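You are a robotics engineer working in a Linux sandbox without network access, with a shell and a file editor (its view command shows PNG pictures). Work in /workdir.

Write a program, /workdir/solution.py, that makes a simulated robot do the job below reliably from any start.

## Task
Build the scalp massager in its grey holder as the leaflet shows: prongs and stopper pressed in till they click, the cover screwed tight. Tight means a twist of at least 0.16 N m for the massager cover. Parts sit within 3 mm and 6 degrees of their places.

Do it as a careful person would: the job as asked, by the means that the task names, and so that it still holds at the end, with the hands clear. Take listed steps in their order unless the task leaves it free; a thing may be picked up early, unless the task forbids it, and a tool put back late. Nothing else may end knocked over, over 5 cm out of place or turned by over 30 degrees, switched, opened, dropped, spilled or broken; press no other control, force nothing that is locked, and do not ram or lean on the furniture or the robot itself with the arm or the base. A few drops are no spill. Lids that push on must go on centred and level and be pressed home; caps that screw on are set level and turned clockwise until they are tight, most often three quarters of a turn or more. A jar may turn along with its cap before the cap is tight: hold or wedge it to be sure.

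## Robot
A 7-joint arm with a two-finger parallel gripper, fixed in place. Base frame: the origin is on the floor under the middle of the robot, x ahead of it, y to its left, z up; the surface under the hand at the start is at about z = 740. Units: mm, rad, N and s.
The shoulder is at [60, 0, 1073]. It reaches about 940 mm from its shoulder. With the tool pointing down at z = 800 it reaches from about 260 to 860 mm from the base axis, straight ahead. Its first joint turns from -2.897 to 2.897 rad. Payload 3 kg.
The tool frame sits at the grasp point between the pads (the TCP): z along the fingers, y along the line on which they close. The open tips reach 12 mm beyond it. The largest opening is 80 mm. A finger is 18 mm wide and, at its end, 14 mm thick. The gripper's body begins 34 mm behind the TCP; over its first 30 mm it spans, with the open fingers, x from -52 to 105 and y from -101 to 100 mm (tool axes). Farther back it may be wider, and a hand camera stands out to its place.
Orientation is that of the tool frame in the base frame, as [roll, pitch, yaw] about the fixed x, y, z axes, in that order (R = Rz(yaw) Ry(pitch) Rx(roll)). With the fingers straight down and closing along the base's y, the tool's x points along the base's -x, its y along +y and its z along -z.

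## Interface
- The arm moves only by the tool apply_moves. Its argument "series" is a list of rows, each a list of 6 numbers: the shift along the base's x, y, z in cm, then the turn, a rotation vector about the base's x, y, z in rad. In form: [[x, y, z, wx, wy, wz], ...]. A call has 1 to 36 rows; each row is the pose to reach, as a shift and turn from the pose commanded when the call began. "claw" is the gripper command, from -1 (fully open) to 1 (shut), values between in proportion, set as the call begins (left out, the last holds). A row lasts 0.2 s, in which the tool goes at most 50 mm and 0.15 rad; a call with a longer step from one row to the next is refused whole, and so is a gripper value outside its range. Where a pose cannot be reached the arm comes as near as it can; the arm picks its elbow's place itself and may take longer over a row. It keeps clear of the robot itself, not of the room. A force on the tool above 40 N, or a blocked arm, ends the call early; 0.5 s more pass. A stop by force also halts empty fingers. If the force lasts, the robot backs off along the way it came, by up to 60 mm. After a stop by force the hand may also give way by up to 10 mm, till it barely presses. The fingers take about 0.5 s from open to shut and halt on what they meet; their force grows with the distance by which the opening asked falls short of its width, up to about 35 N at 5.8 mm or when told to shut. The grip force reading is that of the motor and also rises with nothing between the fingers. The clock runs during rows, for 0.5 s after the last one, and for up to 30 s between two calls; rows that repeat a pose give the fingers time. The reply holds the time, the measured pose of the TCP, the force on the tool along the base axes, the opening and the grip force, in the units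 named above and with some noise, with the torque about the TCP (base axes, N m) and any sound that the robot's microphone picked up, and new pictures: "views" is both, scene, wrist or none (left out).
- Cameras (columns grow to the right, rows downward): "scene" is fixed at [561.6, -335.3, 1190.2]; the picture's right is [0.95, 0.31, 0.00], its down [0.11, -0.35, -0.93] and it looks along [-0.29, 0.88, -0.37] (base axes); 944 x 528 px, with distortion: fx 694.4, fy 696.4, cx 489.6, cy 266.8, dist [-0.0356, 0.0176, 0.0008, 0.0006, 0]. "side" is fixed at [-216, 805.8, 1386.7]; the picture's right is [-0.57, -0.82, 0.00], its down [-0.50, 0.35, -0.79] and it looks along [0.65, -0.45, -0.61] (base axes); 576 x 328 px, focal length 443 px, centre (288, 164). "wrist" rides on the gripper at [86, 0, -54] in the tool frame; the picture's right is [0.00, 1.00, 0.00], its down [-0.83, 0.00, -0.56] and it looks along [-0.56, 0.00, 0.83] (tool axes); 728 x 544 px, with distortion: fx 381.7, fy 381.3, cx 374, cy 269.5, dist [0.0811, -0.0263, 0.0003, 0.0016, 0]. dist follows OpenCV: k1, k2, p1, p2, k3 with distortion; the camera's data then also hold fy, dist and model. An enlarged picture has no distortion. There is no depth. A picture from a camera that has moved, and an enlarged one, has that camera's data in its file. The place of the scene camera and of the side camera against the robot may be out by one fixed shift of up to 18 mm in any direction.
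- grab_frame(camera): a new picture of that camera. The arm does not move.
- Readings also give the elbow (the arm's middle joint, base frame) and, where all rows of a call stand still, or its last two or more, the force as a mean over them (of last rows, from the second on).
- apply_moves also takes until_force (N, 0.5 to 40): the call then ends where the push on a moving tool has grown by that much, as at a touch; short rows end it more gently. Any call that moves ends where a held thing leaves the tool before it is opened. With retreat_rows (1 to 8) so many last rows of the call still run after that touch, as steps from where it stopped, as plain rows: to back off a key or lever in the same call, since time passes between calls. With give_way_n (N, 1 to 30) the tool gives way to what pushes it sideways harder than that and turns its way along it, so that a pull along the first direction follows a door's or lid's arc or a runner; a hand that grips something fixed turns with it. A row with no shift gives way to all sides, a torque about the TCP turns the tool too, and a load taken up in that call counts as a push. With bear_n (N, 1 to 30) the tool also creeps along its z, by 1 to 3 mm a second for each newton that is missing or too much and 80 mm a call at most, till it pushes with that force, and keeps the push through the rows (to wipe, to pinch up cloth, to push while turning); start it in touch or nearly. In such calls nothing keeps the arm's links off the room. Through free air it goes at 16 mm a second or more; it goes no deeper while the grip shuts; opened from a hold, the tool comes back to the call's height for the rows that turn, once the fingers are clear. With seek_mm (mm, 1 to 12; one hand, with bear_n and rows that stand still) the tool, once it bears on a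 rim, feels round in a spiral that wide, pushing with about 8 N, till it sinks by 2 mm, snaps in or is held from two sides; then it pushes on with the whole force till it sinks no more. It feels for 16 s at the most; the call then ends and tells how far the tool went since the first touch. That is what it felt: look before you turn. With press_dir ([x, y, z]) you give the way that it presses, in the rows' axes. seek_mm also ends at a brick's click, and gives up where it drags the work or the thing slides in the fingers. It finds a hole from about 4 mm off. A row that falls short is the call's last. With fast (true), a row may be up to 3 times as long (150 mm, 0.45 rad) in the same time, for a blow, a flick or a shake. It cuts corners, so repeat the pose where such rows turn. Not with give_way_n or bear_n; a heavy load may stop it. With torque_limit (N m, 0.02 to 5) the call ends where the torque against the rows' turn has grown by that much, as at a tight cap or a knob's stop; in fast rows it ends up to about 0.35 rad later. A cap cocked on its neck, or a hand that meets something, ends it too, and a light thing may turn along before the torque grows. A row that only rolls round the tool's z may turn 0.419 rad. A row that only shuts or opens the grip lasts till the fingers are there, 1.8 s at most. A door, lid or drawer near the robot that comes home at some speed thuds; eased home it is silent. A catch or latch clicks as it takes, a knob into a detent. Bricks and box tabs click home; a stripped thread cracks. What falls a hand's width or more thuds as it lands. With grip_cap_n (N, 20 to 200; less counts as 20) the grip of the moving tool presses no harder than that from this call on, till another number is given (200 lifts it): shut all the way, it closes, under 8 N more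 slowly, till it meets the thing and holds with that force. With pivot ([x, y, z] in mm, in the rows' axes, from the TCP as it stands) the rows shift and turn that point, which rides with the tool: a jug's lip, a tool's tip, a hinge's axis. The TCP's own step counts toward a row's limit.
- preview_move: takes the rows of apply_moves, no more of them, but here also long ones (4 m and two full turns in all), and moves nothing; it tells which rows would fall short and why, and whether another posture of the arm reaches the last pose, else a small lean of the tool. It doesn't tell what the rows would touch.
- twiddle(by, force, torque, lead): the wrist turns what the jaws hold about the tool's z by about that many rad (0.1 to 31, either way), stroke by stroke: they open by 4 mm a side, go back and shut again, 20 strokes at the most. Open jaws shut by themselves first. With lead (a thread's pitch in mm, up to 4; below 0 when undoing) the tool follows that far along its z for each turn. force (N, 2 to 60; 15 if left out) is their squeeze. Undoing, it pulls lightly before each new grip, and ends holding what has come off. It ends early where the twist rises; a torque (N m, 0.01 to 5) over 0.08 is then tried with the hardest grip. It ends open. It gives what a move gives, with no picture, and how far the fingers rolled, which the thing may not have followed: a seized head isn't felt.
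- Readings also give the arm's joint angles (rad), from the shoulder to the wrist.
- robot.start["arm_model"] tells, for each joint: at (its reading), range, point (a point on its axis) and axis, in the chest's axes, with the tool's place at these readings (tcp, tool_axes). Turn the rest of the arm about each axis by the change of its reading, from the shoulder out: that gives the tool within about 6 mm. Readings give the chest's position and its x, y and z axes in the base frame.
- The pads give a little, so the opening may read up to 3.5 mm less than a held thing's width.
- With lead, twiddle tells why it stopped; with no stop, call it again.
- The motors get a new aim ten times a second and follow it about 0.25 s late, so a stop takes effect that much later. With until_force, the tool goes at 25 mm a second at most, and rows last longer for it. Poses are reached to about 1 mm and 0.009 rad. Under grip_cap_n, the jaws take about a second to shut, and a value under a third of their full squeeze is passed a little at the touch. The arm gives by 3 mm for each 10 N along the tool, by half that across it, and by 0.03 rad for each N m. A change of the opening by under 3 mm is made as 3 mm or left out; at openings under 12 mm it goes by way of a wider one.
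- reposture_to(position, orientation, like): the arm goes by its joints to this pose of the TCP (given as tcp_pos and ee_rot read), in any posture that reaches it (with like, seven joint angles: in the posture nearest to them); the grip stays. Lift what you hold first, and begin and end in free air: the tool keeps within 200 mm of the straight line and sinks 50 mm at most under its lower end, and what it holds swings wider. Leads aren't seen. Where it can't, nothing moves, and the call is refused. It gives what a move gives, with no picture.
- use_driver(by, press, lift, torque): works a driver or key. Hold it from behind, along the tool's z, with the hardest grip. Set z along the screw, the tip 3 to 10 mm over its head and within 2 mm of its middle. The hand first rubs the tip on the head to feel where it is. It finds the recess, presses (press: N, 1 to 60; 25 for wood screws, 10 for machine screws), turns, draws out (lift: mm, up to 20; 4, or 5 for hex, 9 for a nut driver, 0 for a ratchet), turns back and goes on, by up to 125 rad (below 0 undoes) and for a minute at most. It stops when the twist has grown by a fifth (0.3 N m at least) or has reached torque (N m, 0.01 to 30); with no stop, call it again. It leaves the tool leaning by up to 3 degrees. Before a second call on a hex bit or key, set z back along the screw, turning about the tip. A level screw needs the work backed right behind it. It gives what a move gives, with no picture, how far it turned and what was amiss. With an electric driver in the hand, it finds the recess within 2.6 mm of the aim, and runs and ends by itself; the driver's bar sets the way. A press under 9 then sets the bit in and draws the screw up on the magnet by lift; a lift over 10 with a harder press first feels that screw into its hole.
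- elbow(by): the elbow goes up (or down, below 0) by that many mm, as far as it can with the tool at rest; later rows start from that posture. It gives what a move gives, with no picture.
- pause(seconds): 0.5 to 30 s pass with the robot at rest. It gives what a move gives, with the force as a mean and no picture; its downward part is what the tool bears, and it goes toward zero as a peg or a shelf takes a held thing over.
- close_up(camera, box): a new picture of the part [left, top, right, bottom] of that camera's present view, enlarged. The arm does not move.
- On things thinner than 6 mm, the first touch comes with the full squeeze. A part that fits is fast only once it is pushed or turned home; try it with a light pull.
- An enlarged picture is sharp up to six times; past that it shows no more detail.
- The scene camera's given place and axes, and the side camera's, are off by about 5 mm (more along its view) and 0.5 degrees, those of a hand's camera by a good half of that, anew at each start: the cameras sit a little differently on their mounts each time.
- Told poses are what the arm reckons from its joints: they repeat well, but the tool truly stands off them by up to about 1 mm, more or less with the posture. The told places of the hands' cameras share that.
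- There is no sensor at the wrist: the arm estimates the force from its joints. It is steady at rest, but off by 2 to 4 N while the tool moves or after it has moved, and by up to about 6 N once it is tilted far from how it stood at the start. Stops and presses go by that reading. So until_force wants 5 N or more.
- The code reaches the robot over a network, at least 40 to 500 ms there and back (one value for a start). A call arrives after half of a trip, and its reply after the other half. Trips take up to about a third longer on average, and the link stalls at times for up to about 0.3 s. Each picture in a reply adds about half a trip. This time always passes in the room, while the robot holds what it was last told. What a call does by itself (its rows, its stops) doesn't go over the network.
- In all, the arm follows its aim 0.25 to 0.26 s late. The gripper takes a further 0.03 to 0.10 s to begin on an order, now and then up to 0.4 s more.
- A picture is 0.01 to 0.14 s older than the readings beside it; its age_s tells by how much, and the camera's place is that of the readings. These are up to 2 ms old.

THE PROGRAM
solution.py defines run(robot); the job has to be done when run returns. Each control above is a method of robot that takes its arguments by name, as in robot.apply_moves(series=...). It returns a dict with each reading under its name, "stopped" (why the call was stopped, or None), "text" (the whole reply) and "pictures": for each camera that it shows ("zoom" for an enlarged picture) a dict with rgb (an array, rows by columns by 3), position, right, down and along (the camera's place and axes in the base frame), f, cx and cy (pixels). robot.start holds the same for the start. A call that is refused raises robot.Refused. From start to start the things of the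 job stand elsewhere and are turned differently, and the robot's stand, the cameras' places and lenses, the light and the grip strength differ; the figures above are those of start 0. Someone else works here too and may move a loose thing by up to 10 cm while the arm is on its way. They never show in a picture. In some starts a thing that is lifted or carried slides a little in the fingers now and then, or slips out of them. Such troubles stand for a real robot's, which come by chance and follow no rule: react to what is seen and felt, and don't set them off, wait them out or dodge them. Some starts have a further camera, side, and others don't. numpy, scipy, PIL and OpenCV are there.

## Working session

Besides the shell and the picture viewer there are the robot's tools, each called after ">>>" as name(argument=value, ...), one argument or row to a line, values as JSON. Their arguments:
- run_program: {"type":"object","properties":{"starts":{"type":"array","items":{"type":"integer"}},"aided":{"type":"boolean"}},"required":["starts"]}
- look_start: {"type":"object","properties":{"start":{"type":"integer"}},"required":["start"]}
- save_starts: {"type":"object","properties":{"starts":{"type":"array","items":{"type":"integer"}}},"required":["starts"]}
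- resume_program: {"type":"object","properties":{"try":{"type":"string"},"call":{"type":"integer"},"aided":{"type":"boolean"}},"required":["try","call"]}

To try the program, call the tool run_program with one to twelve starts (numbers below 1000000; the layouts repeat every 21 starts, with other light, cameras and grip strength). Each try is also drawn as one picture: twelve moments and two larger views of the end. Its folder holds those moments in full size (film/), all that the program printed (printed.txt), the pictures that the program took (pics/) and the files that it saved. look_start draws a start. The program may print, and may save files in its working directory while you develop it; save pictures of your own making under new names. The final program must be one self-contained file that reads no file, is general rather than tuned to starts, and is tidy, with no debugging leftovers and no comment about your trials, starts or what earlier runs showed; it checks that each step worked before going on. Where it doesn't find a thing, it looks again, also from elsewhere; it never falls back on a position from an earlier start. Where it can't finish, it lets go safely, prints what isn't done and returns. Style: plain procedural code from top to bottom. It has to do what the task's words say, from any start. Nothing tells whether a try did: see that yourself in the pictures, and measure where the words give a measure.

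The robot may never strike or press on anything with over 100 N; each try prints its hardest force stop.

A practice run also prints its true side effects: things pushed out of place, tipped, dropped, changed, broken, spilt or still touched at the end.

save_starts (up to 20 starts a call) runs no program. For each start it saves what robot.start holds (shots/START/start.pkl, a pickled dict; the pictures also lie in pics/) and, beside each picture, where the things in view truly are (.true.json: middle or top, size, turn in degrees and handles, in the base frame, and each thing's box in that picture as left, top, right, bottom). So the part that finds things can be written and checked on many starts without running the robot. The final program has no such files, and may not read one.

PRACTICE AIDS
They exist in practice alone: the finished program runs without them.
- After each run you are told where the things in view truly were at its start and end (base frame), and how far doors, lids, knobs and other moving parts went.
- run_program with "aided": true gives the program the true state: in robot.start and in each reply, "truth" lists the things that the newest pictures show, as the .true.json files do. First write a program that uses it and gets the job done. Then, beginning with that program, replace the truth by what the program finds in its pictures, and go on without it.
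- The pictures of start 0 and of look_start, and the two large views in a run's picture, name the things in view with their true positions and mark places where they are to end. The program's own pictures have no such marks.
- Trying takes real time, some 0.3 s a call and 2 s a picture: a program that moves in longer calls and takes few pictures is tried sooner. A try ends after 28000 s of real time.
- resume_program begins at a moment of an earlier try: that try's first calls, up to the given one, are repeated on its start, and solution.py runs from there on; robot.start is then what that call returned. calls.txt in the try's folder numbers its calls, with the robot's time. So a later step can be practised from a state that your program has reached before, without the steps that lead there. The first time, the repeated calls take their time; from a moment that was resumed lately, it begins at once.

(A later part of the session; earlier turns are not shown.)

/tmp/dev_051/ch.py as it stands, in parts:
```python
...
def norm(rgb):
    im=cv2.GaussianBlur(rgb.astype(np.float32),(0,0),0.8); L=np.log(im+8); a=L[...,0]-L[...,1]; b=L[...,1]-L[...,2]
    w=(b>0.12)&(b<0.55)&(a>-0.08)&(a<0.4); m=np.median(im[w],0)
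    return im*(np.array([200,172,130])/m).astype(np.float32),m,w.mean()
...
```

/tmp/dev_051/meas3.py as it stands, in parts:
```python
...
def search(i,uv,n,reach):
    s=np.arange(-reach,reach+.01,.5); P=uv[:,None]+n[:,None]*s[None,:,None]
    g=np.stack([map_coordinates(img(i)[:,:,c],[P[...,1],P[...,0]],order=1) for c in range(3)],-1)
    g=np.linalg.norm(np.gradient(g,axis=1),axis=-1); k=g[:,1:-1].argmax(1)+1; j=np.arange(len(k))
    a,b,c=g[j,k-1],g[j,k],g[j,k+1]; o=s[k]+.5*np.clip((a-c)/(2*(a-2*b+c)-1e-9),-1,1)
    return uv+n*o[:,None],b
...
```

```bash
cd /workdir/dev; cat a_head.py g_motion.py h_survey.py; cat z_log.py; cat tr.sh
```

```text
"""Build the scalp massager in its holder: plate, five prongs, tank, cover, stopper.

Lengths are in mm, and poses are 4 x 4 matrices in the base frame.
"""
import itertools
from contextlib import suppress
from functools import cache

import cv2
import numpy as np
from scipy.ndimage import binary_erosion, map_coordinates
from scipy.spatial.transform import Rotation

TABLE = 740.0
UP = np.array([0.0, 0.0, 1.0])

arm = {}     # the robot, its model and its latest readings
world = {}   # what the pictures have shown so far


class Trouble(Exception):
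    """A step did not go as planned; it may be tried again after a new look."""


# ---------------------------------------------------------------- poses

def pose(position=(0, 0, 0), axes=np.eye(3)):
    result = np.eye(4)
    result[:3, :3], result[:3, 3] = axes, position
    return result


def turn(axis, degrees):
    return pose(axes=cv2.Rodrigues(np.radians(degrees) * np.eye(3)['xyz'.index(axis)])[0])


def flat(x, y, z, yaw=0.0):
    return pose((x, y, z)) @ turn('z', yaw)


def raised(place, height):
    return pose(UP * height) @ place


def apply(place, points):
    """Points in the frame of one pose, or of each of a stack of poses, in base coordinates."""
    points = np.asarray(points, float)
    origin = place[..., :3, 3] if points.ndim == 1 else place[..., None, :3, 3]
    return points @ np.swapaxes(place[..., :3, :3], -1, -2) + origin


def inv(place):
    return np.linalg.inv(place)


def unit(vector):
    return vector / (np.linalg.norm(vector, axis=-1, keepdims=True) + 1e-12)


def bearing(vector):
    return np.degrees(np.arctan2(vector[1], vector[0]))


def heading(yaw):
    return turn('z', yaw)[:3, 0]


def apart(one, other):
    """The distance (mm) and the angle (rad) between two poses."""
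    angle = Rotation.from_matrix(one[:3, :3] @ other[:3, :3].T).magnitude()
    return np.linalg.norm(one[:3, 3] - other[:3, 3]), angle


def lean(place):
    """Degrees between a pose's z axis and the vertical."""
    return np.degrees(np.arccos(np.clip(place[2, 2], -1, 1)))


def hand_down(position, yaw, tilt=0.0, roll=0.0):
    """A tool pose with the fingers down and the camera toward yaw; a tilt above 0 raises the camera."""
    return flat(*position, yaw) @ turn('x', 180 + roll) @ turn('y', tilt)


def between(start, end, shares):
    """Poses on the straight way from start to end."""
    shares = np.asarray(shares, float)[:, None]
    spin = Rotation.from_matrix(end[:3, :3] @ start[:3, :3].T).as_rotvec()
    result = np.tile(start, (len(shares), 1, 1))
    result[:, :3, :3] = Rotation.from_rotvec(shares * spin).as_matrix() @ start[:3, :3]
    result[:, :3, 3] += shares * (end[:3, 3] - start[:3, 3])
    return result



# ---------------------------------------------------------------- moving

def note(reply):
    arm['tool'] = pose(reply['tcp_pos'], Rotation.from_euler('xyz', reply['ee_rot']).as_matrix())
    arm['joints'], arm['opening'] = np.array(reply['joint angles']), reply['opening']
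    heard = [line for line in reply['text'].splitlines() if line.startswith('heard')]
    arm['clicks'] += sum('snap' in line or 'click' in line for line in heard)
    return reply


def stay(rows=1, **options):
    return note(arm['robot'].apply_moves(series=[[0.0] * 6] * rows, **options))


def look():
    return develop(stay(views='wrist')['pictures']['wrist'])


def set_opening(width):
    """The gripper skips small changes, so these go by way of a wider opening."""
    for step in (8, 0) if 0.7 < abs(width - arm['opening']) < 4 < width else (0,):
        stay(2, claw=float(np.clip(1 - (width + step) / 40, -1, 1)))


def glide(target, stride=25.0, **options):
    """Move in a straight line, by stride mm a row. Tells whether a force ended the move."""
    if apart(arm['tool'], target)[1] > 0.1:
        stride = min(stride, 17)
    steps = waypoints([arm['tool'], target], stride)[1:]
    for batch in np.array_split(steps, len(steps) // 36 + 1):
        shifts = (batch[:, :3, 3] - arm['tool'][:3, 3]) / 10
        turns = Rotation.from_matrix(batch[:, :3, :3] @ arm['tool'][:3, :3].T).as_rotvec()
        if note(arm['robot'].apply_moves(series=np.c_[shifts, turns].tolist(), **options))['stopped']:
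            return True
    return False


def settle(target, stride=25.0, within=0.45):
    """Move through free air to a pose, and correct what is left."""
    for attempt in range(6):
        if glide(target, stride):
            raise Trouble('the hand was stopped on its way')
        distance, angle = apart(arm['tool'], target)
        if max(distance, 70 * angle) < (within if attempt < 2 else 2.0):
            return
    raise Trouble('the hand did not get to its place')


def feel_down(target, force, beyond=0.0, stride=2):
    """Go down to a pose, or so far beyond it, till the push has grown by force. Gives the height left."""
    if arm['tool'][2, 3] < target[2, 3] + 15 or not glide(raised(target, 11), 2.5 * stride, until_force=force):
        glide(raised(target, -beyond), stride, until_force=force)
    return arm['tool'][2, 3] - target[2, 3]


def swing_to(joints):
    """One stretch by the joints. Tells whether the arm took the posture that was asked for."""
    tool = forward(joints[None])[2][0]
    angles = Rotation.from_matrix(tool[:3, :3]).as_euler('xyz')
    try:
        reply = arm['robot'].reposture_to(position=tool[:3, 3].tolist(), orientation=angles.tolist(), like=joints.tolist())
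    except arm['robot'].Refused:
        dbg('   REFUSED', sys.exc_info()[1], show(arm['tool']), '->', show(tool), arm['joints'].round(2), joints.round(2))  # DEV
        return False
    if note(reply)['stopped']:
        raise Trouble(f"the arm was stopped on its way: {reply['stopped'].split(';')[0]}")
    if np.abs(arm['joints'] - joints).max() > 0.15: dbg('   posture off', (arm['joints'] - joints).round(2), joints.round(2)) # DEV
    return np.abs(arm['joints'] - joints).max() < 0.2


def travel(goal, load=None):
    """Go by the joints to a posture, in short stretches along a clear way."""
    for stretch in (0.6, 0.3):
        path, stops = joint_path(goal, load), []
        for start, end in zip(path, path[1:]):
            count = int(np.ceil((np.abs(end - start) / (1, 1, 1, 1, 2, 2, 3)).max() / stretch - 0.01))
            stops += list(np.linspace(start, end, count + 1)[1:])
        if all(map(swing_to, stops)):
            return
    arm['refused'].append(goal)
    raise Trouble('the arm does not take the posture that is needed')


def rise(height):
    """Lift the hand straight up to a height, drawing it in where the arm is far out."""
    if arm['tool'][2, 3] < height - 2:
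        glide(forward(lifted(arm['joints'], height)[None])[2][0], 35)


def view_from_above(point, height):
    """A picture of a point on the table, from as nearly overhead as the arm can get."""
    outward = bearing(point - arm['points'][0])
    options = []
    for yaw, slant in itertools.product(range(-180, 180, 30), (0, 12, 24, 36)):
        eye = [*point[:2], TABLE] + height * (UP - np.tan(np.radians(slant)) * heading(outward))
        aim = Rotation.from_rotvec(-slant * heading(outward + 90), degrees=True).as_matrix()
        tool = pose(eye, aim) @ hand_down((0, 0, 0), outward + yaw, 34) @ pose(-CAMERA_IN_TOOL)
        options.append({'cost': slant / 5, 'opening': round(arm['opening']), 'route': [tool]})
    best = choose(options, least=4)
    if best is None:
        raise Trouble('no place to look from')
    travel(best['joints'])
    return look()


# ---------------------------------------------------------------- the survey

WANTED = {'cover': 1, 'tank': 1, 'plate': 1, 'stopper': 1, 'prong': 5}


def find_holder():
    """Sweep the camera to both sides of where the hand started, till the holder shows. Gives pictures of it."""
    facing = bearing(arm['zero tool'][:3, 3] - arm['points'][0])
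    for radius, side in itertools.product((680, 540), (0, -28, 28, -56, 56, -84, 84)):
        world.clear()
        world.update(things=[], middle=arm['points'][0] + radius * heading(facing + side))
        arm['mount'] = np.eye(4)
        try:
            pictures = [view_from_above(world['middle'], 430)]
            map_table(pictures)
            search('holder', pictures)
            for holder in known('holder'):
                world['middle'] = holder['place'][:3, 3].copy()
                pictures = turn_over_holder(1050, (-2.3, 0.8))
                calibrate([pictures])
                if agreement('holder', holder['place'], pictures) > CONVINCING['holder']:
                    return pictures
        except Trouble:
            continue
    raise Trouble('the holder is not to be seen')


def turn_over_holder(height, rolls):
    """Pictures of the holder between which only the last joint turns."""
    out = world['middle'] - arm['points'][0]
    spot = world['middle'] - heading(bearing(out)) * max(0, np.hypot(*out[:2]) - 720)
    found = postures([hand_down((*spot[:2], height), bearing(out) + 180)])
    if len(found) == 0:
        raise Trouble('the holder is out of reach')
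    pictures = []
    for roll in sorted(rolls, key=lambda roll: abs(roll - arm['joints'][6])):
        travel(np.r_[found[0][:6], roll])
        pictures.append(look())
    return pictures


def calibrate(groups):
    """Find how the wrist camera truly sits, from groups of pictures of the holder.

    The arm's own error is the same within a group, so the holder may shift a little between groups.
    """
    holder = known('holder')[0]
    spread = np.r_[3, 3, 7, [0.4] * 3, 20, 20, 0, 0, 0, 20, [0.6, 0.6, 0.4] * len(groups)]
    done = np.r_[arm['mount'][:3, 3], Rotation.from_matrix(arm['mount'][:3, :3]).as_rotvec(degrees=True),
                 np.zeros(len(spread) - 6)]
    start = holder['place'] = flat(*holder['place'][:2, 3], TABLE, bearing(holder['place'][:3, 0]))
    for reach in (16, 12, 8, 5, 3, 2, 1.2, 1.2):
        matches = []
        for k, group in enumerate(groups):
            shift = slice(12 + 3 * k, 15 + 3 * k)
            place = pose(done[shift]) @ holder['place']
            for picture in group:
                points, out, offsets, sizes = edges('holder', place, picture, known(but=holder), reach)
                rows = np.zeros((len(points), len(spread)))
                rows[:, :6], rows[:, 6:12] = -leverage(points, out, camera(picture)), leverage(points, out, place)
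                rows[:, shift] = out
                matches.append((rows, offsets, sizes))
        done = done + robust_step(matches, spread, done, reach, 40 * len(matches))
        arm['mount'], holder['place'] = nudge(done[:6]), start @ nudge(done[6:12])
    holder['place'] = pose(done[-3:] * (1, 1, 0)) @ holder['place']
    dbg('mount', done[:6].round(2).tolist(), done[12:].round(1).tolist()) # DEV


def find_notches(pictures):
    """Turn the holder's pose so that x runs through the notches, where the lip's dark inner edge is missing."""
    holder = known('holder')[0]
    section = [(r, y, SEAT + 1.5) for r in np.arange(39, 46, 0.5) for y in (-5, 0, 5)]
    roughness = []
    for quarter in range(4):
        points = apply(holder['place'] @ turn('z', 90 * quarter), section)
        shades = np.log([sample(picture['rgb'][..., 1], pixels(picture, points)) + 5 for picture in pictures])
        roughness.append(np.nansum(shades.std(1)))
    dbg('notch', np.round(roughness, 2)) # DEV
    if roughness[0] + roughness[2] > roughness[1] + roughness[3]:
        holder['place'] = holder['place'] @ turn('z', 90)


def find_parts(pictures):
    """Search the pictures for whatever is still missing. Tells whether all is found."""
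    if not known('block'):
        search('block', pictures)
        for block in known('block'):
            ends = [block['place'] @ turn('z', yaw) for yaw in (0, 180)]
            block['place'] = max(ends, key=lambda end: fit('stopper', end @ STOPPER_ON_BLOCK, pictures, [1] * 3 + [0] * 3)[1])
    for kind, count in WANTED.items():
        if len(known(kind)) < count:
            search(kind, pictures, count - len(known(kind)))
    return bool(known('block')) and all(len(known(kind)) == count for kind, count in WANTED.items())


def map_area(pictures):
    """Where the parts may lie: on the table, within reach, and in front of the leaflet."""
    map_table(pictures)
    search('leaflet', pictures)
    world['area'] = cv2.dilate(world['table'], round_kernel(15)) * (from_shoulder() < 980)
    for leaflet in known('leaflet'):
        foot = flat(*leaflet['place'][:3, 3], bearing(leaflet['place'][:3, 0]))
        world['area'] *= apply(inv(foot), cell_points(2))[..., 1] < 0


def map_clutter():
    """Whatever covers the wood and is none of the known things counts as a tall obstacle."""
    covered = world['table'] * (1 - world['wood'])
    for thing in known():
        covered = erase(covered, thing, 2, 20)
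    covered = cv2.morphologyEx(covered, cv2.MORPH_OPEN, round_kernel(9))
    height = TABLE + 85 if known('leaflet') else TALLEST
    world['clutter'] = (covered.repeat(2, 0).repeat(2, 1)[:-1, :-1] * height).astype(np.float32)


def overhead_spots():
    """Places to look down from: first four that cover the work area, then more in between."""
    rings = [(215, 45), (190, 0), (330, 22), (330, 67), (90, 45)]
    return [apply(known('holder')[0]['place'], radius * heading(first + 90 * k)) for radius, first in rings for k in range(4)]


def find_missing(pictures, spots):
    """Search these pictures, and then new ones from over the spots, till all parts are known."""
    spots = list(spots)
    while not find_parts(pictures):
        if not spots:
            missing = [kind for kind, count in WANTED.items() if len(known(kind)) < count]
            raise Trouble(f"not to be seen: {', '.join(missing or ['block'])}")
        try:
            pictures = pictures + [view_from_above(spots.pop(0), 420)]
        except Trouble:
            rise(1070)


def drop_vanished(picture, things):
    """Forget those of these things whose places the picture shows to be empty. Tells whether there were any."""
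    before = len(known())
    for thing in things:
        offsets = edges(thing['kind'], thing['place'], picture, known(but=thing), 2.5)[2]
        whole = outline_length(thing['kind'], thing['place'], picture)
        if len(offsets) > max(10, 0.6 * whole) and np.isfinite(offsets).mean() < 0.25:
            dbg('   vanished', thing['kind'], thing['place'][:3, 3].round(), len(offsets), whole, np.isfinite(offsets).mean().round(2))  # DEV
            forget(thing)
            arm['missed'].append(thing)
    return len(known()) < before


def review():
    """Look over the work area, and find again whatever has been moved."""
    build_roofs()
    picture = view_from_above(world['middle'], 400)
    drop_vanished(picture, loose())
    find_missing([picture], overhead_spots())


def survey():
    rise(1070)
    high = find_holder()
    spots = overhead_spots()
    pictures = [view_from_above(spot, 420) for spot in spots[:4]] + high
    map_area(pictures)
    find_missing(pictures, spots[4:])
    map_clutter()
    build_roofs()
    low = turn_over_holder(885, (-2.9, -0.8, 1.3))
    calibrate([high, low])
    find_notches(low)
    world.update(surveyed=True, clearings=14)



# ---- development only
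import sys, pickle, time, traceback
DEBUG = False
LOG = []
CALLS = [0]
def show(p): return f'{np.round(p[:3,3],1).tolist()} lean {lean(p):.1f} yaw {bearing(p[:3,0]):.1f}'
def dbg(*a):
    with open('trace.txt', 'a') as f: print(f'[{CALLS[0]-1} p{len(LOG)-1}]', *a, file=f)
_note = note
def note(reply):
    CALLS[0] += 1
    r = _note(reply)
    if 'heard' in r['text']: dbg('   SOUND', [l for l in r['text'].splitlines() if 'heard' in l])
    if reply.get('stopped') and 'asked' not in reply['stopped']: dbg('   STOP', reply['stopped'][:70], np.round(reply['ft_force']), 'op', reply['opening'], np.round(reply['tcp_pos']))
    arm['truth'] = reply.get('truth') or arm.get('truth')
    return r
_look = look
def look():
    p = _look()
    LOG.append(dict(tool=arm['tool'], opening=arm['opening'], joints=arm['joints'], mount=arm['mount'].copy(), by=[f.name for f in traceback.extract_stack()[-4:-1]],
                    things=[dict(t) for t in world['things']], load=arm.get('load') and dict(arm['load']), truth=arm.get('truth'), call=CALLS[0]-1))
    return p
def save_log():
    pickle.dump(dict(log=LOG, world={k: v for k, v in world.items() if k != 'roofs'}, arm={k: v for k, v in arm.items() if k != 'robot'}), open('state.pkl', 'wb'))
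_run = run
def run(robot):
    t = time.process_time()
    try: _run(robot)
    except Exception: dbg(traceback.format_exc()); print(traceback.format_exc()[-300:])
    finally: save_log()
    print('cpu', round(time.process_time() - t), len(LOG), 'pics', CALLS[0], 'calls', arm['clicks'], 'clicks')
#!/bin/bash
# tr.sh run start [from] [to]: compact trace
grep -v "try \|notch\|posture off" /workdir/runs/$(printf %03d $1)_start$2/trace.txt | awk -F'[][ ]' -v a=${3:-0} -v b=${4:-99999} '$2>=a && $2<=b' | sed -E 's/ lean / L/g; s/ yaw / Y/g; s/, /,/g; s/  +/ /g' | cut -c1-170
```

```bash
cd /workdir/dev; cat i_grasps.py f_room.py
```

```text
# ---------------------------------------------------------------- ways to take and to bring the parts

HOVER = 45.0
SKIM = 4.0     # a lift that just clears the table
COLLAR = 2.5   # where the fingers take a prong by its collar, along its axis

# Round parts: the lowest height of the fingers on them, and their width there.
KNOBS = {'tank': (51.0, 21.2), 'cover': (52.5, 43.2), 'stopper': (3.5, 20.9)}

# How far above its seat a part is carried in, and how far above it the camera has a look first.
LEAD_IN = {'plate': (14, 46), 'prong': (20, 58), 'tank': (26, 42), 'cover': (72, 72), 'stopper': (16, 24)}


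def reaching(point, yaw, tilt=0, roll=0, depth=0.0):
    """A tool pose in which the fingers pass a point by depth."""
    lowest = 12 * np.cos(np.radians(tilt)) + 9 * abs(np.sin(np.radians(tilt)))
    return hand_down(point, yaw, 0, roll) @ pose((0, 0, depth - lowest)) @ turn('y', tilt)


def viewpoint(tool, height):
    """A pose above this one and drawn back, so that the camera looks down on what lies under it."""
    tilt = np.degrees(np.arcsin(tool[2, 0]))
    back = np.clip(55 + 1.9 * tilt, -30, 65) * heading(bearing(tool[:3, 0]) + 180)
    return pose(back + UP * height) @ tool


def grasp(tool, held, opening, width, cost, family, final=True):
    """An option for taking a part, which then has the pose held.

    The grasps of a family hold it alike. Only a final one may serve to build it in.
    """
    return {'route': [raised(tool, HOVER), tool], 'hold': inv(tool) @ held, 'opening': round(opening),
            'width': width, 'cost': cost, 'family': family, 'final': final}


def knob_grasps(kind, place):
    """Grasps of a round part by its top, whether it stands or lies; an overturned stopper is taken from its foot."""
    ledge, width = KNOBS[kind]
    flip = flat(0, 0, 13.9) @ turn('y', 180) if lean(place) > 135 else np.eye(4)
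    found = []
    for yaw, tilt, slack in itertools.product(range(0, 360, 15), (0, 15, -15, 30, -30, 42, -42, 54, -54, 64, -64), (22, 10)):
        held = place @ turn('z', yaw)
        tool = held @ flip @ reaching((0, 0, ledge), 0, tilt)
        slant = 180 - lean(tool)
        if slant < 62 and abs(tool[2, 1]) < 0.13 and lowest_corner(tool, width + slack) > TABLE + 1:
            found.append(grasp(tool, held, width + slack, width, max(slant, abs(tilt)) / 8 + 20 / slack, tilt))
            found[-1]['route'].insert(0, viewpoint(tool, HOVER))
    return found


def plate_grasps(place):
    """The plate is taken by one of its ears."""
    found = []
    for ear, camera_out, tilt, opening in itertools.product((0, 180), (0, 180), (0, 15, -15, 30, -30), (28, 21)):
        tool = reaching(apply(place @ turn('z', ear), (-52.5, 0, 7.5)), bearing(place[:3, 0]) + ear + camera_out, tilt)
        cost = abs(tilt) / 8 + camera_out / 60 + 2 * (opening < 28)
        found.append(grasp(tool, place, opening, 12, cost, (camera_out, tilt)))
    return found


def prong_grasps(place):
    """Grasps across a lying prong: square to it, or askew so that the closing fingers turn it into line.

    It can be set upright if it is taken by its collar, with the fingers leaning toward its tip.
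    """
    spots = [(COLLAR, 0, 25), (COLLAR, 0, 20), (15.5, 0, 23), (15.5, 0, 17), (-11, 0, 22), (-11, 0, 17), (-18, 0, 16)]
    spots += [(z, side * skew, opening) for side in (1, -1)
              for z, skew, opening in ((15.5, 12, 27), (COLLAR, 15, 29), (-11, 15, 25))]
    found = []
    for z, skew, opening in spots:
        point = apply(place, (0, 0, z))
        held = flat(*point, skew) @ pose(-point) @ place
        if skew and margins_kept(apply(raised(held, 2.5), skin('prong')[None, ::5]))[0] == 0:
            continue
        for side, slant, roll in itertools.product((1, -1), (-54, -42, -28, -14, 0, 12, 24, 32, 38, 44, 54), (0, 6, -6)):
            for depth in (7, 5.5, 4.3, 3.2):
                upright = z == COLLAR and slant >= 24 and skew == 0 and depth > 4
                tool = reaching(point, bearing(-side * held[:3, 2]), side * slant, roll, depth)
                cost = (abs(slant - 38) / 6 if upright else abs(slant) / 12) + abs(roll) / 4 + abs(skew) / 9
                cost += 0.7 * (7 - depth) + 2 * (opening < 21) + (z != COLLAR)
                if 1 < lowest_corner(tool, opening) - TABLE < (3 if skew else 12):
                    found.append(grasp(tool, held, opening, 11.2, cost, (side, slant), upright))
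    return found


def lengthwise_grasps(place):
    """Grasps from the head to the tip of a prong that lies close along something."""
    tipward, tip, found = bearing(-place[:3, 2]), apply(place, (0, 0, -30)), []
    for side, slope, offset, opening in itertools.product((1, -1), (0, 5, 10), (0, 4, -4), (62, 57)):
        middle = np.array([*apply(place, (0, 0, -8))[:2], tip[2] + 22 * np.tan(np.radians(slope))])
        tool = reaching(middle + offset * heading(tipward + 90), tipward + 90 * side, 0, -side * slope, 1.8)
        cost = 5 + slope / 3 + abs(offset) / 3 + 2 * (opening < 60)
        if lowest_corner(tool, opening) > TABLE + 0.5:
            found.append(grasp(tool, place, opening, 49, cost, 'lengthwise', False))
    return found


def lowest_corner(tool, opening):
    return apply(tool, [(x, side * (opening / 2 + 13), 12) for x in (-9, 9) for side in (-1, 1)])[:, 2].min()


def grasps(kind, place):
    if kind == 'prong':
        return prong_grasps(place) + lengthwise_grasps(place)
    return plate_grasps(place) if kind == 'plate' else knob_grasps(kind, place)


def plan_delivery(kind, hold, seat):
    """The best way to bring a part that is held like this to its seat, by way of a look at the seat."""
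    above, peek = LEAD_IN[kind]
    options = []
    for yaw in (0, 180) if kind == 'plate' else range(0, 360, 15):
        tool = seat @ turn('z', yaw) @ inv(hold)
        route = [viewpoint(tool, peek), raised(tool, peek), raised(tool, above), tool]
        options.append({'route': route, 'opening': round(RELEASE[kind]), 'cost': 0, 'yaw': yaw})
    return choose(options)


RELEASE = {'plate': 24, 'prong': 22, 'tank': 34, 'cover': 58, 'stopper': 34}   # the opening that lets a part go


def with_contents(part):
    """A part, and the tank if that is inside it."""
    return [part] + [tank for tank in known('tank', but=part) if np.linalg.norm(middle_of(tank) - middle_of(part)) < 30]


def in_sight(part, options):
    """Those options from whose first pose the camera can see most of the part."""
    if part['kind'] != 'prong' or not options:
        return options
    eyes = apply(np.array([option['route'][0] for option in options]), CAMERA_IN_TOOL)[:, None]
    spots = apply(part['place'], [(0, 0, z) for z in (-20, -5, 10)]) + 3 * UP
    free = [margins_kept(spot + np.linspace(0, 1, 40)[:, None] * (eyes - spot)) > 0 for spot in spots]
    return list(itertools.compress(options, np.sum(free, 0) >= 2))


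def plan_grasp(part, seat=None):
    """The best grasp of a part with which it can go straight to its seat or, given none, to a free place."""
    kind = part['kind']
    build_roofs(but=with_contents(part))
    options = in_sight(part, [option for option in grasps(kind, part['place']) if option['final'] or seat is None])
    while True:
        best = choose(options)
        if best is None:
            return None
        hold = best['hold']
        if seat is None:
            build_roofs()
            onward = plan_parking(kind, hold, best['width'], part['place'][:3, 3])
        else:
            build_roofs(but=[part] + known('tank') * (kind == 'cover'))
            onward = plan_delivery(kind, hold, seat)
        if onward:
            return best
        options = [option for option in options if option['family'] != best['family']]
        build_roofs(but=with_contents(part))


def open_ground():
    """For each cell of the table's map: how far it is from things and from the edge, and how awkward to reach."""
    free = (world['roofs'][::2, ::2, 0] < TABLE) * world['table'] * world['area']
    far = np.interp(from_shoulder(), (0, 480, 660, 780, 1000), (480, 0, 0, 120, 1400))
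    return 2 * cv2.distanceTransform(free, cv2.DIST_L2, 5), far


def plan_nearing(part, plan):
    """A tall part that stands so far out that it is held aslant would be flung if it slipped.

    Gives the way along which it can first be skimmed nearer over free ground, or None.
    """
    if part['kind'] not in ('tank', 'cover') or plan['family'] == 0 or lean(part['place']) > 10:
        return None
    build_roofs(but=[part])
    (room, far), foot, tool = open_ground(), part['place'][:3, 3], raised(plan['route'][-1], SKIM)
    options = []
    for yaw in range(0, 360, 15):
        for shift in np.arange(10, 200, 10)[:, None] * heading(yaw):
            cell, end = cells(foot + shift, 2), pose(shift) @ tool
            if room[cell] < 48:
                break
            if far[cell] < far[cells(foot, 2)] - 130:
                options.append({'route': [tool, end, raised(end, HOVER)], 'opening': plan['opening'],
                                'cost': far[cell] / 25 + max(0, 70 - room[cell]) / 5})
    best = choose(options, least=2)
    return best and (best['route'][1] - tool)[:3, 3]


def ease(place):
    """The grade of the room for the plainest grasps of a prong."""
    tools = [reaching(apply(place, (0, 0, z)), bearing(place[:3, 2]) + yaw, tilt, depth=5.5)
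             for z in (COLLAR, 15.5, -11) for yaw in (0, 180) for tilt in (0, 20, -20)]
    return (hand_room(np.array(tools), 23) * [within_reach(tool) for tool in tools]).max()


def shoved(place, z, way):
    """Where a prong comes to lie as its end at z is pushed along a heading: pairs of a length and a pose.

    Pushed nearly along its axis it falls into line, and otherwise it swings round, unless something guides it.
    """
    spine, step, found = [(0, 0, along) for along in range(-30, 17, 3)], 5 * heading(way), []
    for length in range(5, 105, 5):
        end, angle = apply(place, (0, 0, z)), (way - bearing(-z * place[:3, 2]) + 180) % 360 - 180
        swing = np.sign(angle) * np.interp(abs(angle), (0, 14, 24, 48, 90, 135, 180), (0, 7, 0, -9, -12, -11, 0))
        guesses = [flat(*(end + step), yaw) @ pose(-end) @ place for yaw in (swing, 0)]
        free = [guess for guess in guesses if margins_kept(apply(raised(guess, -1.5), spine)[None])[0]]
        if not free or (abs(angle) > 72 and length > 35):
            break
        place = free[0]
        found.append((length, lie_down(place)))
    return found[2::3]


def pushers(place, z, way, length):
    """Options for pushing a prong's end at z along a heading, with an edge of the shut fingers."""
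    frame = flat(*apply(place, (0, 0, z)), way)
    body, found = apply(inv(frame) @ place, skin('prong')[::3]), []
    leans = itertools.product((0, 8, 15, 22, 30, -10), range(-24, 25, 8))
    for (ahead, side), yaw, shift, under in itertools.product(leans, range(0, 360, 90), (0, 1, -1), (4.5, 2)):
        depth, width = (14, 9) if yaw % 180 else (9, 14)
        aside = shift * (width - 4)
        before = body[np.abs(body[:, 1] - aside) < width + 3 + abs(side) / 5]
        gap = 4 + (np.tan(np.radians(max(ahead, 0))) * (before[:, 2] + under) - before[:, 0]).max()
        start = frame @ pose((-gap, 0, -under)) @ turn('y', ahead) @ turn('x', side) @ hand_down((-depth, aside, 12), yaw)
        if lowest_corner(start, 0) > TABLE + 0.4 and gap < 22:
            view = viewpoint(pose(apply(place, (0, 0, -8)), start[:3, :3]), 70)
            route = [view, raised(start, HOVER), start, pose((gap + length - 4) * heading(way)) @ start]
            cost = (abs(ahead) + abs(side)) / 15 + abs(shift) + (under < 3)
            found.append({'route': route, 'opening': 0, 'cost': cost, 'by tip': z < 0})
    return found


def plan_shove(prong):
    """The best way to push a prong out into the open by one of its ends."""
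    build_roofs(but=[prong])
    room, far = open_ground()
    inland = cv2.erode(world['table'] * world['area'], round_kernel(20))
    outcomes = []
    pushes = [(12, angle) for angle in range(0, 360, 12)]
    pushes += [(-28, angle) for angle in (0, 10, -10)]   # a more slanting push on the tip would fling it
    for z, angle in pushes:
        way = bearing(prong['place'][:3, 2]) + angle
        for length, place in shoved(prong['place'], z, way):
            cell = cells(apply(place, (0, 0, -8)), 2)
            cost = length / 40 + 1.6 * (5 - ease(place)) + max(0, 50 - room[cell]) / 12 + far[cell] / 45 + 3 * (z < 0)
            outcomes += [(cost, z, way, length, place)] * int(inland[cell])
    best = None
    for cost, z, way, length, place in sorted(outcomes, key=lambda outcome: outcome[0]):
        if best and cost + 3 > price(best):
            break
        options = in_sight(prong, pushers(prong['place'], z, way, length))
        plan = choose([{**option, 'cost': cost + option['cost']} for option in options])
        if plan and (best is None or price(plan) < price(best)):
            best = plan
            best['outcome'] = place  # DEV
    return best


def free_spots(kind, close_to, count=8):
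    """Places on the table that have room for a part and are easy to reach; a tall one keeps out of the way."""
    (room, far), grid = open_ground(), cell_points(2)
    worth = np.minimum(room, 75) - 0.08 * np.linalg.norm(grid - close_to, axis=2) - 0.3 * far
    worth[room < (45 if kind in ('prong', 'stopper') else 62)] = -np.inf
    for thing in known('prong', 'holder') * (kind in ('tank', 'cover')):
        worth -= np.maximum(0, 170 - np.linalg.norm(grid - thing['place'][:3, 3], axis=2))
    spots = []
    while len(spots) < count and worth.max() > -np.inf:
        spots.append(grid[np.unravel_index(worth.argmax(), worth.shape)])
        worth[np.linalg.norm(grid - spots[-1], axis=2) < 45] = -np.inf
    return spots


def parking_poses(kind, hold, width):
    """The poses over the table in which the hand can let go of a part, the best first."""
    rests = [way[0] for way, support, _ in RESTING[kind] if support is None]
    if kind == 'stopper':   # overturned, it is let go so far tilted that it falls on its side
        rests[2] = flat(0, 0, 16) @ turn('y', 128)
    rests = [rest @ turn('z', spin) for rest in rests for spin in (0, 180)]
    tools = [raised(rest, TABLE) @ inv(hold) for rest in rests]
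    body = hand_skin(0)[1]
    return [rest for rest, tool in zip(rests, tools)
            if lowest_corner(tool, width) > TABLE - 4 and apply(tool, body)[:, 2].min() > TABLE + 4]


def plan_parking(kind, hold, width, close_to):
    """Where to put a held part down so that it is easy to take again; a prong, if possible, by a slanting grasp."""
    options, spots, rests = [], enumerate(free_spots(kind, close_to)), enumerate(parking_poses(kind, hold, width))
    for (rank, spot), (choice, rest), yaw in itertools.product(spots, rests, range(0, 360, 30)):
        place = flat(*spot, yaw) @ rest
        tool = place @ inv(hold)
        slanting = [reaching(apply(place, (0, 0, 14)), yaw + 180, 38, depth=7)] * (kind == 'prong')
        for makeshift, again in enumerate(slanting + [tool]):
            room = hand_room(again[None], 24)[0]
            if room >= 3 - 2 * (kind == 'stopper'):
                options.append({'route': [raised(tool, HOVER), tool], 'opening': round(width + 12), 'place': place,
                                'again': again, 'cost': rank / 2 + 6 * choice + 20 * makeshift + 5 - room})
    while True:
        best = choose(options)
        if best is None or choose([grasp(best['again'], best['place'], 24, 0, 0, None)]):
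            return best
        options = [option for option in options if option['again'] is not best['again']]

# ---------------------------------------------------------------- keeping clear of things

MARGINS = np.array([0.8, 2, 3.5, 5, 8, 12, 18])
TALLEST = 1010.0     # nothing on the table stands higher than the leaflet
MAST = (-160, 160)   # the post on the robot's own stand


def build_roofs(but=()):
    """Height maps of everything except these things, grown by each of the margins."""
    heights = world['clutter'].copy()
    for thing in known():
        if not any(thing is other for other in but):
            points = apply(thing['place'], skin(thing['kind']))
            np.maximum.at(heights, cells(points, 1), points[:, 2].astype(np.float32))
    roofs, grown = [], 0
    for margin in MARGINS:
        heights = cv2.dilate(heights, round_kernel(round(margin) - grown))
        grown = round(margin)
        roofs.append(heights + np.float32(margin))
    world['roofs'] = np.dstack(roofs)


def margins_kept(points):
    """For each of a stack of point sets, how many of the margins all its points keep."""
    if 'roofs' not in world:
        return (points[..., 2].min(-1)[:, None] > TALLEST + MARGINS).sum(1)
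    return (points[..., 2:] > world['roofs'][cells(points, 1)]).all(1).sum(1)


@cache
def hand_skin(opening):
    """Points on the fingers, including the room that they close through, and on the rest of the hand."""
    gap = box((-9.5, 9.5), (-opening / 2, opening / 2), (11.9, 12))
    return box_skin(fingers(opening) + [gap], 3.0), box_skin(HAND_BODY, 9.0)


def hand_room(tools, opening, load=None):
    """A grade for the room round the hand and its load at each tool pose: 0 collides, 5 is ample."""
    tips, body = hand_skin(round(opening))
    if load is not None:
        tips = np.r_[tips, apply(load['hold'], skin(load['kind'])[::23])]
    grades = []
    for some in np.array_split(tools, len(tools) // 100 + 1):
        bulk = apply(some, body)
        over_table = (bulk[..., 2].min(1)[:, None] > TABLE + MARGINS).sum(1)
        grades.append(np.minimum(margins_kept(apply(some, tips)), np.minimum(margins_kept(bulk), over_table) - 2))
    return np.clip(np.concatenate(grades), 0, 5)


BALL = unit(np.array([p for p in itertools.product((-2, -1, 0, 1, 2), repeat=3) if max(np.abs(p)) == 2], float))


def arm_clear(joints, from_mast=135):
    """Whether the arm, taken as a row of balls, keeps off the mast, the table and the things on it."""
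    points, axes, tools = forward(joints)
    elbow, wrist = points[:, 3], points[:, 4]
    balls = [(apply(tools, (0, 0, -190)), 52), (wrist + 50 * axes[:, 5], 52), (wrist - 50 * axes[:, 5], 52)]
    balls += [(wrist + share * (elbow - wrist), 55 + 30 * share) for share in (0, 0.2, 0.4, 0.6, 0.8, 1)]
    surface = np.concatenate([middle[:, None] + radius * BALL for middle, radius in balls], 1)
    off_mast = np.linalg.norm(points[:, 2:, :2] - MAST, axis=2).min(1) > from_mast
    return (margins_kept(surface) >= 6) & (surface[..., 2].min(1) > TABLE + 10) & off_mast


def postures(route):
    """Postures at the first of these tool poses from which the arm can follow them all, the nearest first."""
    joints, good = solve(route[-1], seed_postures(route[-1]), 40, relax=True)
    for target in route[::-1]:
        joints = joints[good]
        if len(joints) == 0:
            return joints
        joints, good = solve(target, joints, 6)
        good &= (joint_room(joints) > 0.08) & (np.abs(joints[:, 2]) < 1.6) & arm_clear(joints, 155)
    for refused in arm['refused']:
        good &= np.abs(joints - refused).max(1) > 0.25
    return np.array(sorted(joints[good], key=effort))


def effort(joints):
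    """What a posture costs: the way there, and nearness to the joints' ends."""
    way = np.abs(joints - arm['joints']) @ (1, 1, 1, 1, 0.7, 0.7, 0.35)
    return way + abs(joints[2]) + 0.5 * abs(joints[4]) + 8 * max(0, 0.35 - joint_room(joints))


def choose(options, least=1):
    """The best of the options that is clear and within reach, with its posture; or None.

    An option holds a cost, the fingers' opening, and a route: tool poses joined by straight moves.
    """
    options = [{**option, 'cost': option['cost'] + 5 * times_failed(option['route'][-1])}
               for option in options if within_reach(option['route'][-1])]
    options.sort(key=lambda option: option['cost'])
    best, bound = None, np.inf
    for batch in (options[k:k + 120] for k in range(0, len(options), 120)):
        if batch[0]['cost'] >= bound:
            break
        for opening in {option['opening'] for option in batch}:
            some = [option for option in batch if option['opening'] == opening]
            for option, grade in zip(some, hand_room(np.array([option['route'][-1] for option in some]), opening)):
                option['grade'] = grade
        for option in sorted((option for option in batch if option['grade'] >= least), key=price):
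            if price(option) >= bound:
                break
            option['grade'] = hand_room(waypoints(option['route'], 6), option['opening']).min()
            found = postures(waypoints(option['route'], 45)) if option['grade'] >= least else []
            if len(found) and price(option) + 0.4 * effort(found[0]) < bound:
                best, bound = {**option, 'joints': found[0]}, price(option) + 0.4 * effort(found[0])
    return best


def price(option):
    return option['cost'] + (9, 6, 3.5, 2, 1, 0)[option['grade']]


def times_failed(tool):
    return sum(np.abs((tool - other) * (30, 30, 30, 1)).max() < 7 for other in arm['failed'])


def within_reach(tool):
    return np.linalg.norm(apply(tool, (0, 0, -207)) - arm['points'][0]) < 806


def waypoints(route, spacing):
    found = [route[0][None]]
    for start, end in zip(route, route[1:]):
        distance, angle = apart(start, end)
        count = int(max(distance, 120 * angle) / spacing) + 1
        found.append(between(start, end, np.arange(1, count + 1) / count))
    return np.concatenate(found)


def lifted(joints, height):
    """A posture like this one with the hand at least so high, drawn in where the arm is far out."""
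    tool = forward(joints[None])[2][0]
    target = raised(tool, max(0, height - tool[2, 3]))
    inward = -heading(bearing(tool[:3, 3] - arm['points'][0]))
    for pull in (0, 30, 70, 120):
        found, good = solve(pose(pull * inward) @ target, joints[None], 20)
        if good[0] and joint_room(found[0]) > 0.05:
            return found[0]
    return joints


def joint_path(goal, load):
    """Postures on a clear way to the goal, as low as the things in between allow."""
    ends = np.array([arm['joints'], goal])
    first, last = hand_room(forward(ends)[2], arm['opening'], load)
    heights = sorted([0, 830, 870, 910, 960, 1020, 1090, forward(goal[None])[2][0, 2, 3]])
    for ample, height in itertools.product((4, 2), heights):
        path = np.array([ends[0], lifted(ends[0], height), lifted(goal, height), goal])
        counts = [int(np.abs(b - a).max() / 0.03) + 2 for a, b in zip(path, path[1:])]
        steps = np.concatenate([np.linspace(a, b, count) for a, b, count in zip(path, path[1:], counts)])
        gain = np.arange(len(steps)) // (4 if ample == 4 else 8)
        wanted = np.minimum(ample, np.minimum(first + gain, last + gain[::-1]))
        if (hand_room(forward(steps)[2], arm['opening'], load) >= wanted).all() and arm_clear(steps)[gain > 1].all():
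            return path
    arm['refused'].append(goal)
    raise Trouble('there is no clear way for the arm')
```

```bash
cd /workdir/dev; ./tr.sh 51 85 | grep -v "refit\|vanished" | head -90; grep -h "in hand" /workdir/runs/04[4-8]_start*/trace.txt /workdir/runs/051_start*/trace.txt | wc -l
```

```text
[13 p4] mount [3.09,-1.32,9.69,-0.14,0.17,0.02] [-0.0,-0.0,0.0]
[35 p11] mount [3.21,-2.56,9.27,-0.34,0.15,0.03] [0.0,-0.2,-0.0,-0.0,0.2,0.1]
[37 p12] move aside prong [851.6,40.5,747.9] L80.8 Y-78.3 (1,-14) 4 22 5.1
[41 p13] hover prong [851.6,40.5,747.9] L80.8 Y-78.3 -> [851.4,40.6,747.9] L80.8 Y-79.0 0.93
[47 p13] reached,left 0.8 off [-0.4 0.7 -0.8]
[48 p13] grip 8.2
[49 p14] held [851.4,40.6,747.9] L80.8 Y-79.0 -> [851.6,38.7,747.9] L80.8 Y-80.9 0.37
[55 p14] parked [670.1,142.3,746.9] L83.0 Y150.0 left -0.3
[59 p15] move aside cover [757.9,-163.6,739.7] L0.0 Y0.1 0 5 65 0.9
[62 p16] hover cover [757.9,-163.6,739.7] L0.0 Y0.1 -> [757.7,-162.8,740.0] L0.0 Y-0.7 0.76
[68 p16] reached,left -0.1 off [-0.1 0.6 0.1]
[69 p16] grip 42.2
[76 p16] parked [653.1,312.3,740.0] L0.0 Y-30.0 left -0.2
[85 p19] hover prong [798.8,-15.8,751.8] L83.1 Y124.4 -> [799.1,-15.4,752.0] L83.1 Y124.4 0.91
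[85 p19] bore -2.1 -16.5
[89 p19] reached,left 0.1 off [ 0.8 0.4 -0.1]
[90 p19] grip 8.5
[91 p20] held [800.8,-14.2,752.0] L83.1 Y124.4 -> [800.8,-14.2,752.0] L83.1 Y124.4 0.0
[96 p20] parked [637.1,87.2,746.9] L83.0 Y120.0 left -0.9
[100 p21] fetch plate [786.0,187.3,739.5] L0.0 Y93.4 (0,0) 5 28
[104 p22] hover plate [786.0,187.3,739.5] L0.0 Y93.4 -> [785.7,188.1,739.8] L0.0 Y93.3 0.98
[109 p22] reached,left -0.2 off [0.2 0.5 0.2]
[110 p22] grip 11.6
[111 p23] held [785.7,188.1,739.8] L0.0 Y93.3 -> [785.4,188.1,740.0] L0.0 Y94.0 0.94
[115 p24] in hand [813.1,43.2,842.6] L1.2 Y90.1 -> [809.2,64.7,820.2] L31.7 Y86.5 0.93
[116 p24] STOP stopped in row 2: the force on the tool passed its limit at 54 N (the [0. 2. 0.] op 11.9 [814. 92. 864.]
[116 p24] TROUBLE place_plate the hand was stopped on its way
[121 p24] parked [715.1,212.3,740.0] L0.0 Y-60.0 left 21.2
[121 p24] TROUBLE recover the place that seemed free is not
[125 p24] parked [715.1,212.3,740.0] L0.0 Y-90.0 left 18.7
[125 p24] TROUBLE recover the place that seemed free is not
[129 p24] parked [715.1,212.3,740.0] L0.0 Y-120.0 left 18.9
[129 p24] TROUBLE recover the place that seemed free is not
[133 p24] parked [751.1,184.3,740.0] L0.0 Y-120.0 left 17.7
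[133 p24] TROUBLE recover the place that seemed free is not
[138 p24] parked [751.1,184.3,740.0] L0.0 Y-90.0 left 2.5
[143 p26] fetch plate [751.5,183.9,740.0] L0.0 Y-90.0 (0,0) 5 28
[147 p27] hover plate [751.5,183.9,740.0] L0.0 Y-90.0 -> [747.9,184.4,739.8] L0.0 Y-87.1 0.92
[153 p27] reached,left -0.3 off [ 0. -0.2 0.3]
[154 p27] grip 11.6
[155 p28] held [747.9,184.4,739.8] L0.0 Y-87.1 -> [747.4,184.2,740.0] L0.0 Y-86.9 0.87
[160 p29] in hand [810.3,-83.7,830.4] L0.2 Y-89.5 -> [810.2,-83.6,830.2] L0.1 Y-89.3 0.85
[165 p29] lowered plate [0. 0. 0.] left -0.0
[172 p31] fetch prong [637.4,87.5,746.9] L83.0 Y120.0 (1,38) 5 25
[176 p32] hover prong [637.4,87.5,746.9] L83.0 Y120.0 -> [635.4,84.8,747.0] L83.1 Y122.1 0.93
[180 p32] reached,left 0.5 off [ 0.4 -0.1 -0.4]
[181 p32] grip 12.9
[182 p33] held [635.4,84.8,747.0] L83.1 Y122.1 -> [635.2,85.2,747.0] L83.1 Y122.1 0.89
[188 p34] in hand [790.3,-49.6,870.1] L0.3 Y44.8 -> [790.0,-49.3,870.1] L0.2 Y44.8 0.88
[194 p34] lowered prong [0. 0. 0.] left -0.0
[204 p35] SOUND ['heard: snap']
[204 p35] pressed 22 left 0.6
[207 p36] fetch prong [669.9,142.5,746.9] L83.0 Y150.0 (1,38) 4 25
[210 p37] hover prong [669.9,142.5,746.9] L83.0 Y150.0 -> [670.4,141.5,747.0] L83.1 Y152.1 0.94
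[216 p37] reached,left 0.1 off [ 0.1 0.3 -0. ]
[217 p37] grip 13.3
[218 p38] held [670.4,141.5,747.0] L83.1 Y152.1 -> [670.1,141.7,747.0] L83.1 Y152.0 0.92
[224 p39] in hand [806.4,-23.5,870.3] L0.3 Y-45.0 -> [806.7,-23.2,870.3] L0.2 Y-45.0 0.91
[230 p39] lowered prong [0. 0. 0.] left -0.3
[238 p40] SOUND ['heard: snap']
[238 p40] pressed 22 left 0.0
[241 p41] move aside prong [724.0,-0.2,747.0] L83.1 Y-89.8 lengthwise 3 62 8.3
[245 p42] hover prong [724.0,-0.2,747.0] L83.1 Y-89.8 -> [724.0,0.9,747.0] L83.1 Y-91.4 0.99
[249 p42] reached,left -1.0 off [ 0.1 -0.3 1. ]
[251 p42] grip 47.9
[252 p43] held [724.0,0.9,747.0] L83.1 Y-91.4 -> [723.0,-0.1,747.0] L83.1 Y-90.5 0.31
[257 p43] parked [670.0,96.3,746.9] L83.0 Y30.0 left 0.1
[261 p44] fetch prong [669.9,96.4,746.9] L83.0 Y30.0 (1,38) 5 25
[265 p45] hover prong [669.9,96.4,746.9] L83.0 Y30.0 -> [667.0,96.7,747.0] L83.1 Y30.9 0.96
[271 p45] reached,left 0.0 off [0.2 0.8 0.2]
[272 p45] grip 12.9
[273 p46] held [667.0,96.7,747.0] L83.1 Y30.9 -> [666.3,98.0,747.0] L83.1 Y31.7 0.86
[279 p47] in hand [805.3,-33.3,870.2] L0.2 Y45.1 -> [805.4,-33.5,868.3] L0.2 Y45.1 0.86
[285 p47] lowered prong [0. 0. 0.] left -0.1
[293 p48] SOUND ['heard: snap']
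[293 p48] pressed 22 left 0.0
[296 p49] shove [888.6,-119.0,747.0] L83.1 Y52.0 False 3 8.7 [-75. -63. 0.] => [817.8,-175.1,747.0] L83.1 Y40.0
[299 p50] hover prong [888.6,-119.0,747.0] L83.1 Y52.0 -> [888.4,-118.0,747.0] L83.1 Y51.8 0.96
[306 p50] reached,left -0.6 off [0. 0.6 0.4]
[312 p51] move aside prong [819.2,-181.1,747.0] L83.1 Y39.6 (1,0) 5 25 1.0
[316 p52] hover prong [819.2,-181.1,747.0] L83.1 Y39.6 -> [818.0,-180.5,747.0] L83.1 Y39.6 0.92
[322 p52] reached,left 0.3 off [-0.1 -0.5 -0.3]
[323 p52] grip 13.3
[324 p53] held [818.0,-180.5,747.0] L83.1 Y39.6 -> [817.3,-180.9,746.9] L83.1 Y39.8 0.89
[331 p53] parked [709.1,96.3,746.9] L83.0 Y90.0 left -0.1
[335 p54] fetch prong [709.6,95.9,746.9] L83.0 Y90.0 (1,38) 5 25
[338 p55] hover prong [709.6,95.9,746.9] L83.0 Y90.0 -> [710.0,96.3,747.0] L83.1 Y89.6 0.96
[344 p55] reached,left -0.1 off [0.1 0.3 0.2]
[345 p55] grip 12.9
[346 p56] held [710.0,96.3,747.0] L83.1 Y89.6 -> [709.5,96.2,747.0] L83.1 Y90.0 0.9
355
```

```bash
cd /workdir/dev; cat > /tmp/inh.py <<'E'
import glob,re,numpy as np
rows=[]
for f in sorted(glob.glob('/workdir/runs/04[0-8]_start*/trace.txt')+glob.glob('/workdir/runs/051_start*/trace.txt')):
    L=open(f).read().splitlines()
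    for i,l in enumerate(L):
        m=re.search(r'in hand \[(.*?)\] lean (\S+) yaw (\S+) -> \[(.*?)\] lean (\S+) yaw (\S+) (\S+)',l)
        if m:
            a=np.array(eval(m[1]));b=np.array(eval(m[4]))
            kind=[x for x in L[:i] if 'fetch' in x][-1].split('fetch ')[1].split()[0]
            d=np.linalg.norm(a-b); dl=abs(float(m[5])-float(m[2]))
            if d>3.5 or dl>3 or float(m[7])<0.46: print(f.split('/')[3],l.split(']')[0],kind,round(d,1),m[2],m[5],m[7],'|',re.sub(r'\s+',' ',L[i+1])[:60] if i+1<len(L) else '', '|', re.sub(r'\s+',' ',L[i+2])[:60] if i+2<len(L) else '')
E
python3 /tmp/inh.py | cut -c1-200 | tail -50; ./tr.sh 51 85 350 | grep -v "refit" | head -40
```

```text
041_start5 [70 p19 plate 0.9 0.1 0.6 0.33 | [70 p19] TROUBLE place_plate the plate has slid in the finge | [76 p19] parked [484.5, 491.2, 740.0] lean 0.0 yaw -150.0 le
042_start19 [57 p19 plate 1.1 0.1 0.7 0.31 | [57 p19] TROUBLE place_plate the plate has slid in the finge | [62 p19] parked [239.2, 635.6, 740.0] lean 0.0 yaw -150.0 le
045_start27 [79 p23 plate 2.6 0.2 3.4 0.49 | [84 p23] lowered plate [0. 0. 0.] left 0.4 | [89 p24] refit plate [416.9, 587.8, 784.5] lean 0.0 yaw -44.
045_start44 [370 p61 cover 0.8 0.2 0.3 0.4 | [370 p61] refit tank [231.4, 660.5, 789.0] lean 0.0 yaw -166 | [376 p61] lowered cover [0. 0. 0.] left -0.4
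045_start47 [374 p63 cover 1.4 0.2 0.7 0.24 | [374 p63] refit tank [444.8, 361.7, 789.3] lean 0.0 yaw -0.7 | [380 p63] lowered cover [0. 0. 0.] left -0.4
047_start51 [390 p65 cover 0.8 0.1 0.2 0.38 | [390 p65] refit tank [761.5, 20.7, 788.9] lean 0.0 yaw 105.8 | [396 p65] lowered cover [0. 0. 0.] left -0.3
048_start71 [70 p19 plate 4.7 0.1 4.2 0.75 | [75 p19] lowered plate [0. 0. 0.] left -0.9 | [80 p20] refit plate [379.9, 510.2, 783.3] lean 0.0 yaw -0.4
048_start85 [89 p22 plate 3.4 0.2 3.6 0.86 | [92 p22] lowered plate [0. 0. 0.] left 0.0 | [97 p23] refit plate [810.2, -29.5, 784.1] lean 0.0 yaw 90.2
051_start76 [431 p71 cover 0.4 0.2 0.4 0.42 | [431 p71] refit tank [553.0, -594.3, 789.3] lean 0.0 yaw -13 | [437 p71] lowered cover [0. 0. 0.] left 0.2
051_start85 [115 p24 plate 31.3 1.2 31.7 0.93 | [116 p24] STOP stopped in row 2: the force on the tool passe | [116 p24] TROUBLE place_plate the hand was stopped on its wa
[352 p57] in hand [787.4,16.5,870.5] L0.3 Y-74.9 -> [787.1,16.4,870.5] L0.2 Y-74.9 0.9
[358 p57] lowered prong [0. 0. 0.] left 0.7
[370 p58] SOUND ['heard: snap']
[370 p58] pressed 22 left 1.1
[373 p59] move aside prong [621.6,-90.8,747.0] L83.1 Y80.7 lengthwise 2 62 9.8
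[377 p60] hover prong [621.6,-90.8,747.0] L83.1 Y80.7 -> [621.8,-89.4,747.0] L83.1 Y82.1 1.0
[383 p60] reached,left -1.0 off [-0.4 -0.3 1. ]
[385 p60] grip 47.9
[386 p61] held [621.8,-89.4,747.0] L83.1 Y82.1 -> [620.0,-88.7,746.9] L83.1 Y81.0 0.93
[388 p61] SOUND ['heard: thud']
[388 p61] STOP the held thing left the tool; the commanded pose is now the measured o [-1. 5. -1.] op 0.0 [643. 6. 798.]
[388 p61] TROUBLE place_prong the arm was stopped on its way: the held thing left the tool
[445 p83] TROUBLE place_prong not to be seen: prong
[501 p105] TROUBLE place_prong not to be seen: prong
[556 p127] TROUBLE place_prong not to be seen: prong
[611 p149] TROUBLE place_prong not to be seen: prong
[668 p171] TROUBLE place_prong not to be seen: prong
[724 p193] TROUBLE place_prong not to be seen: prong
```

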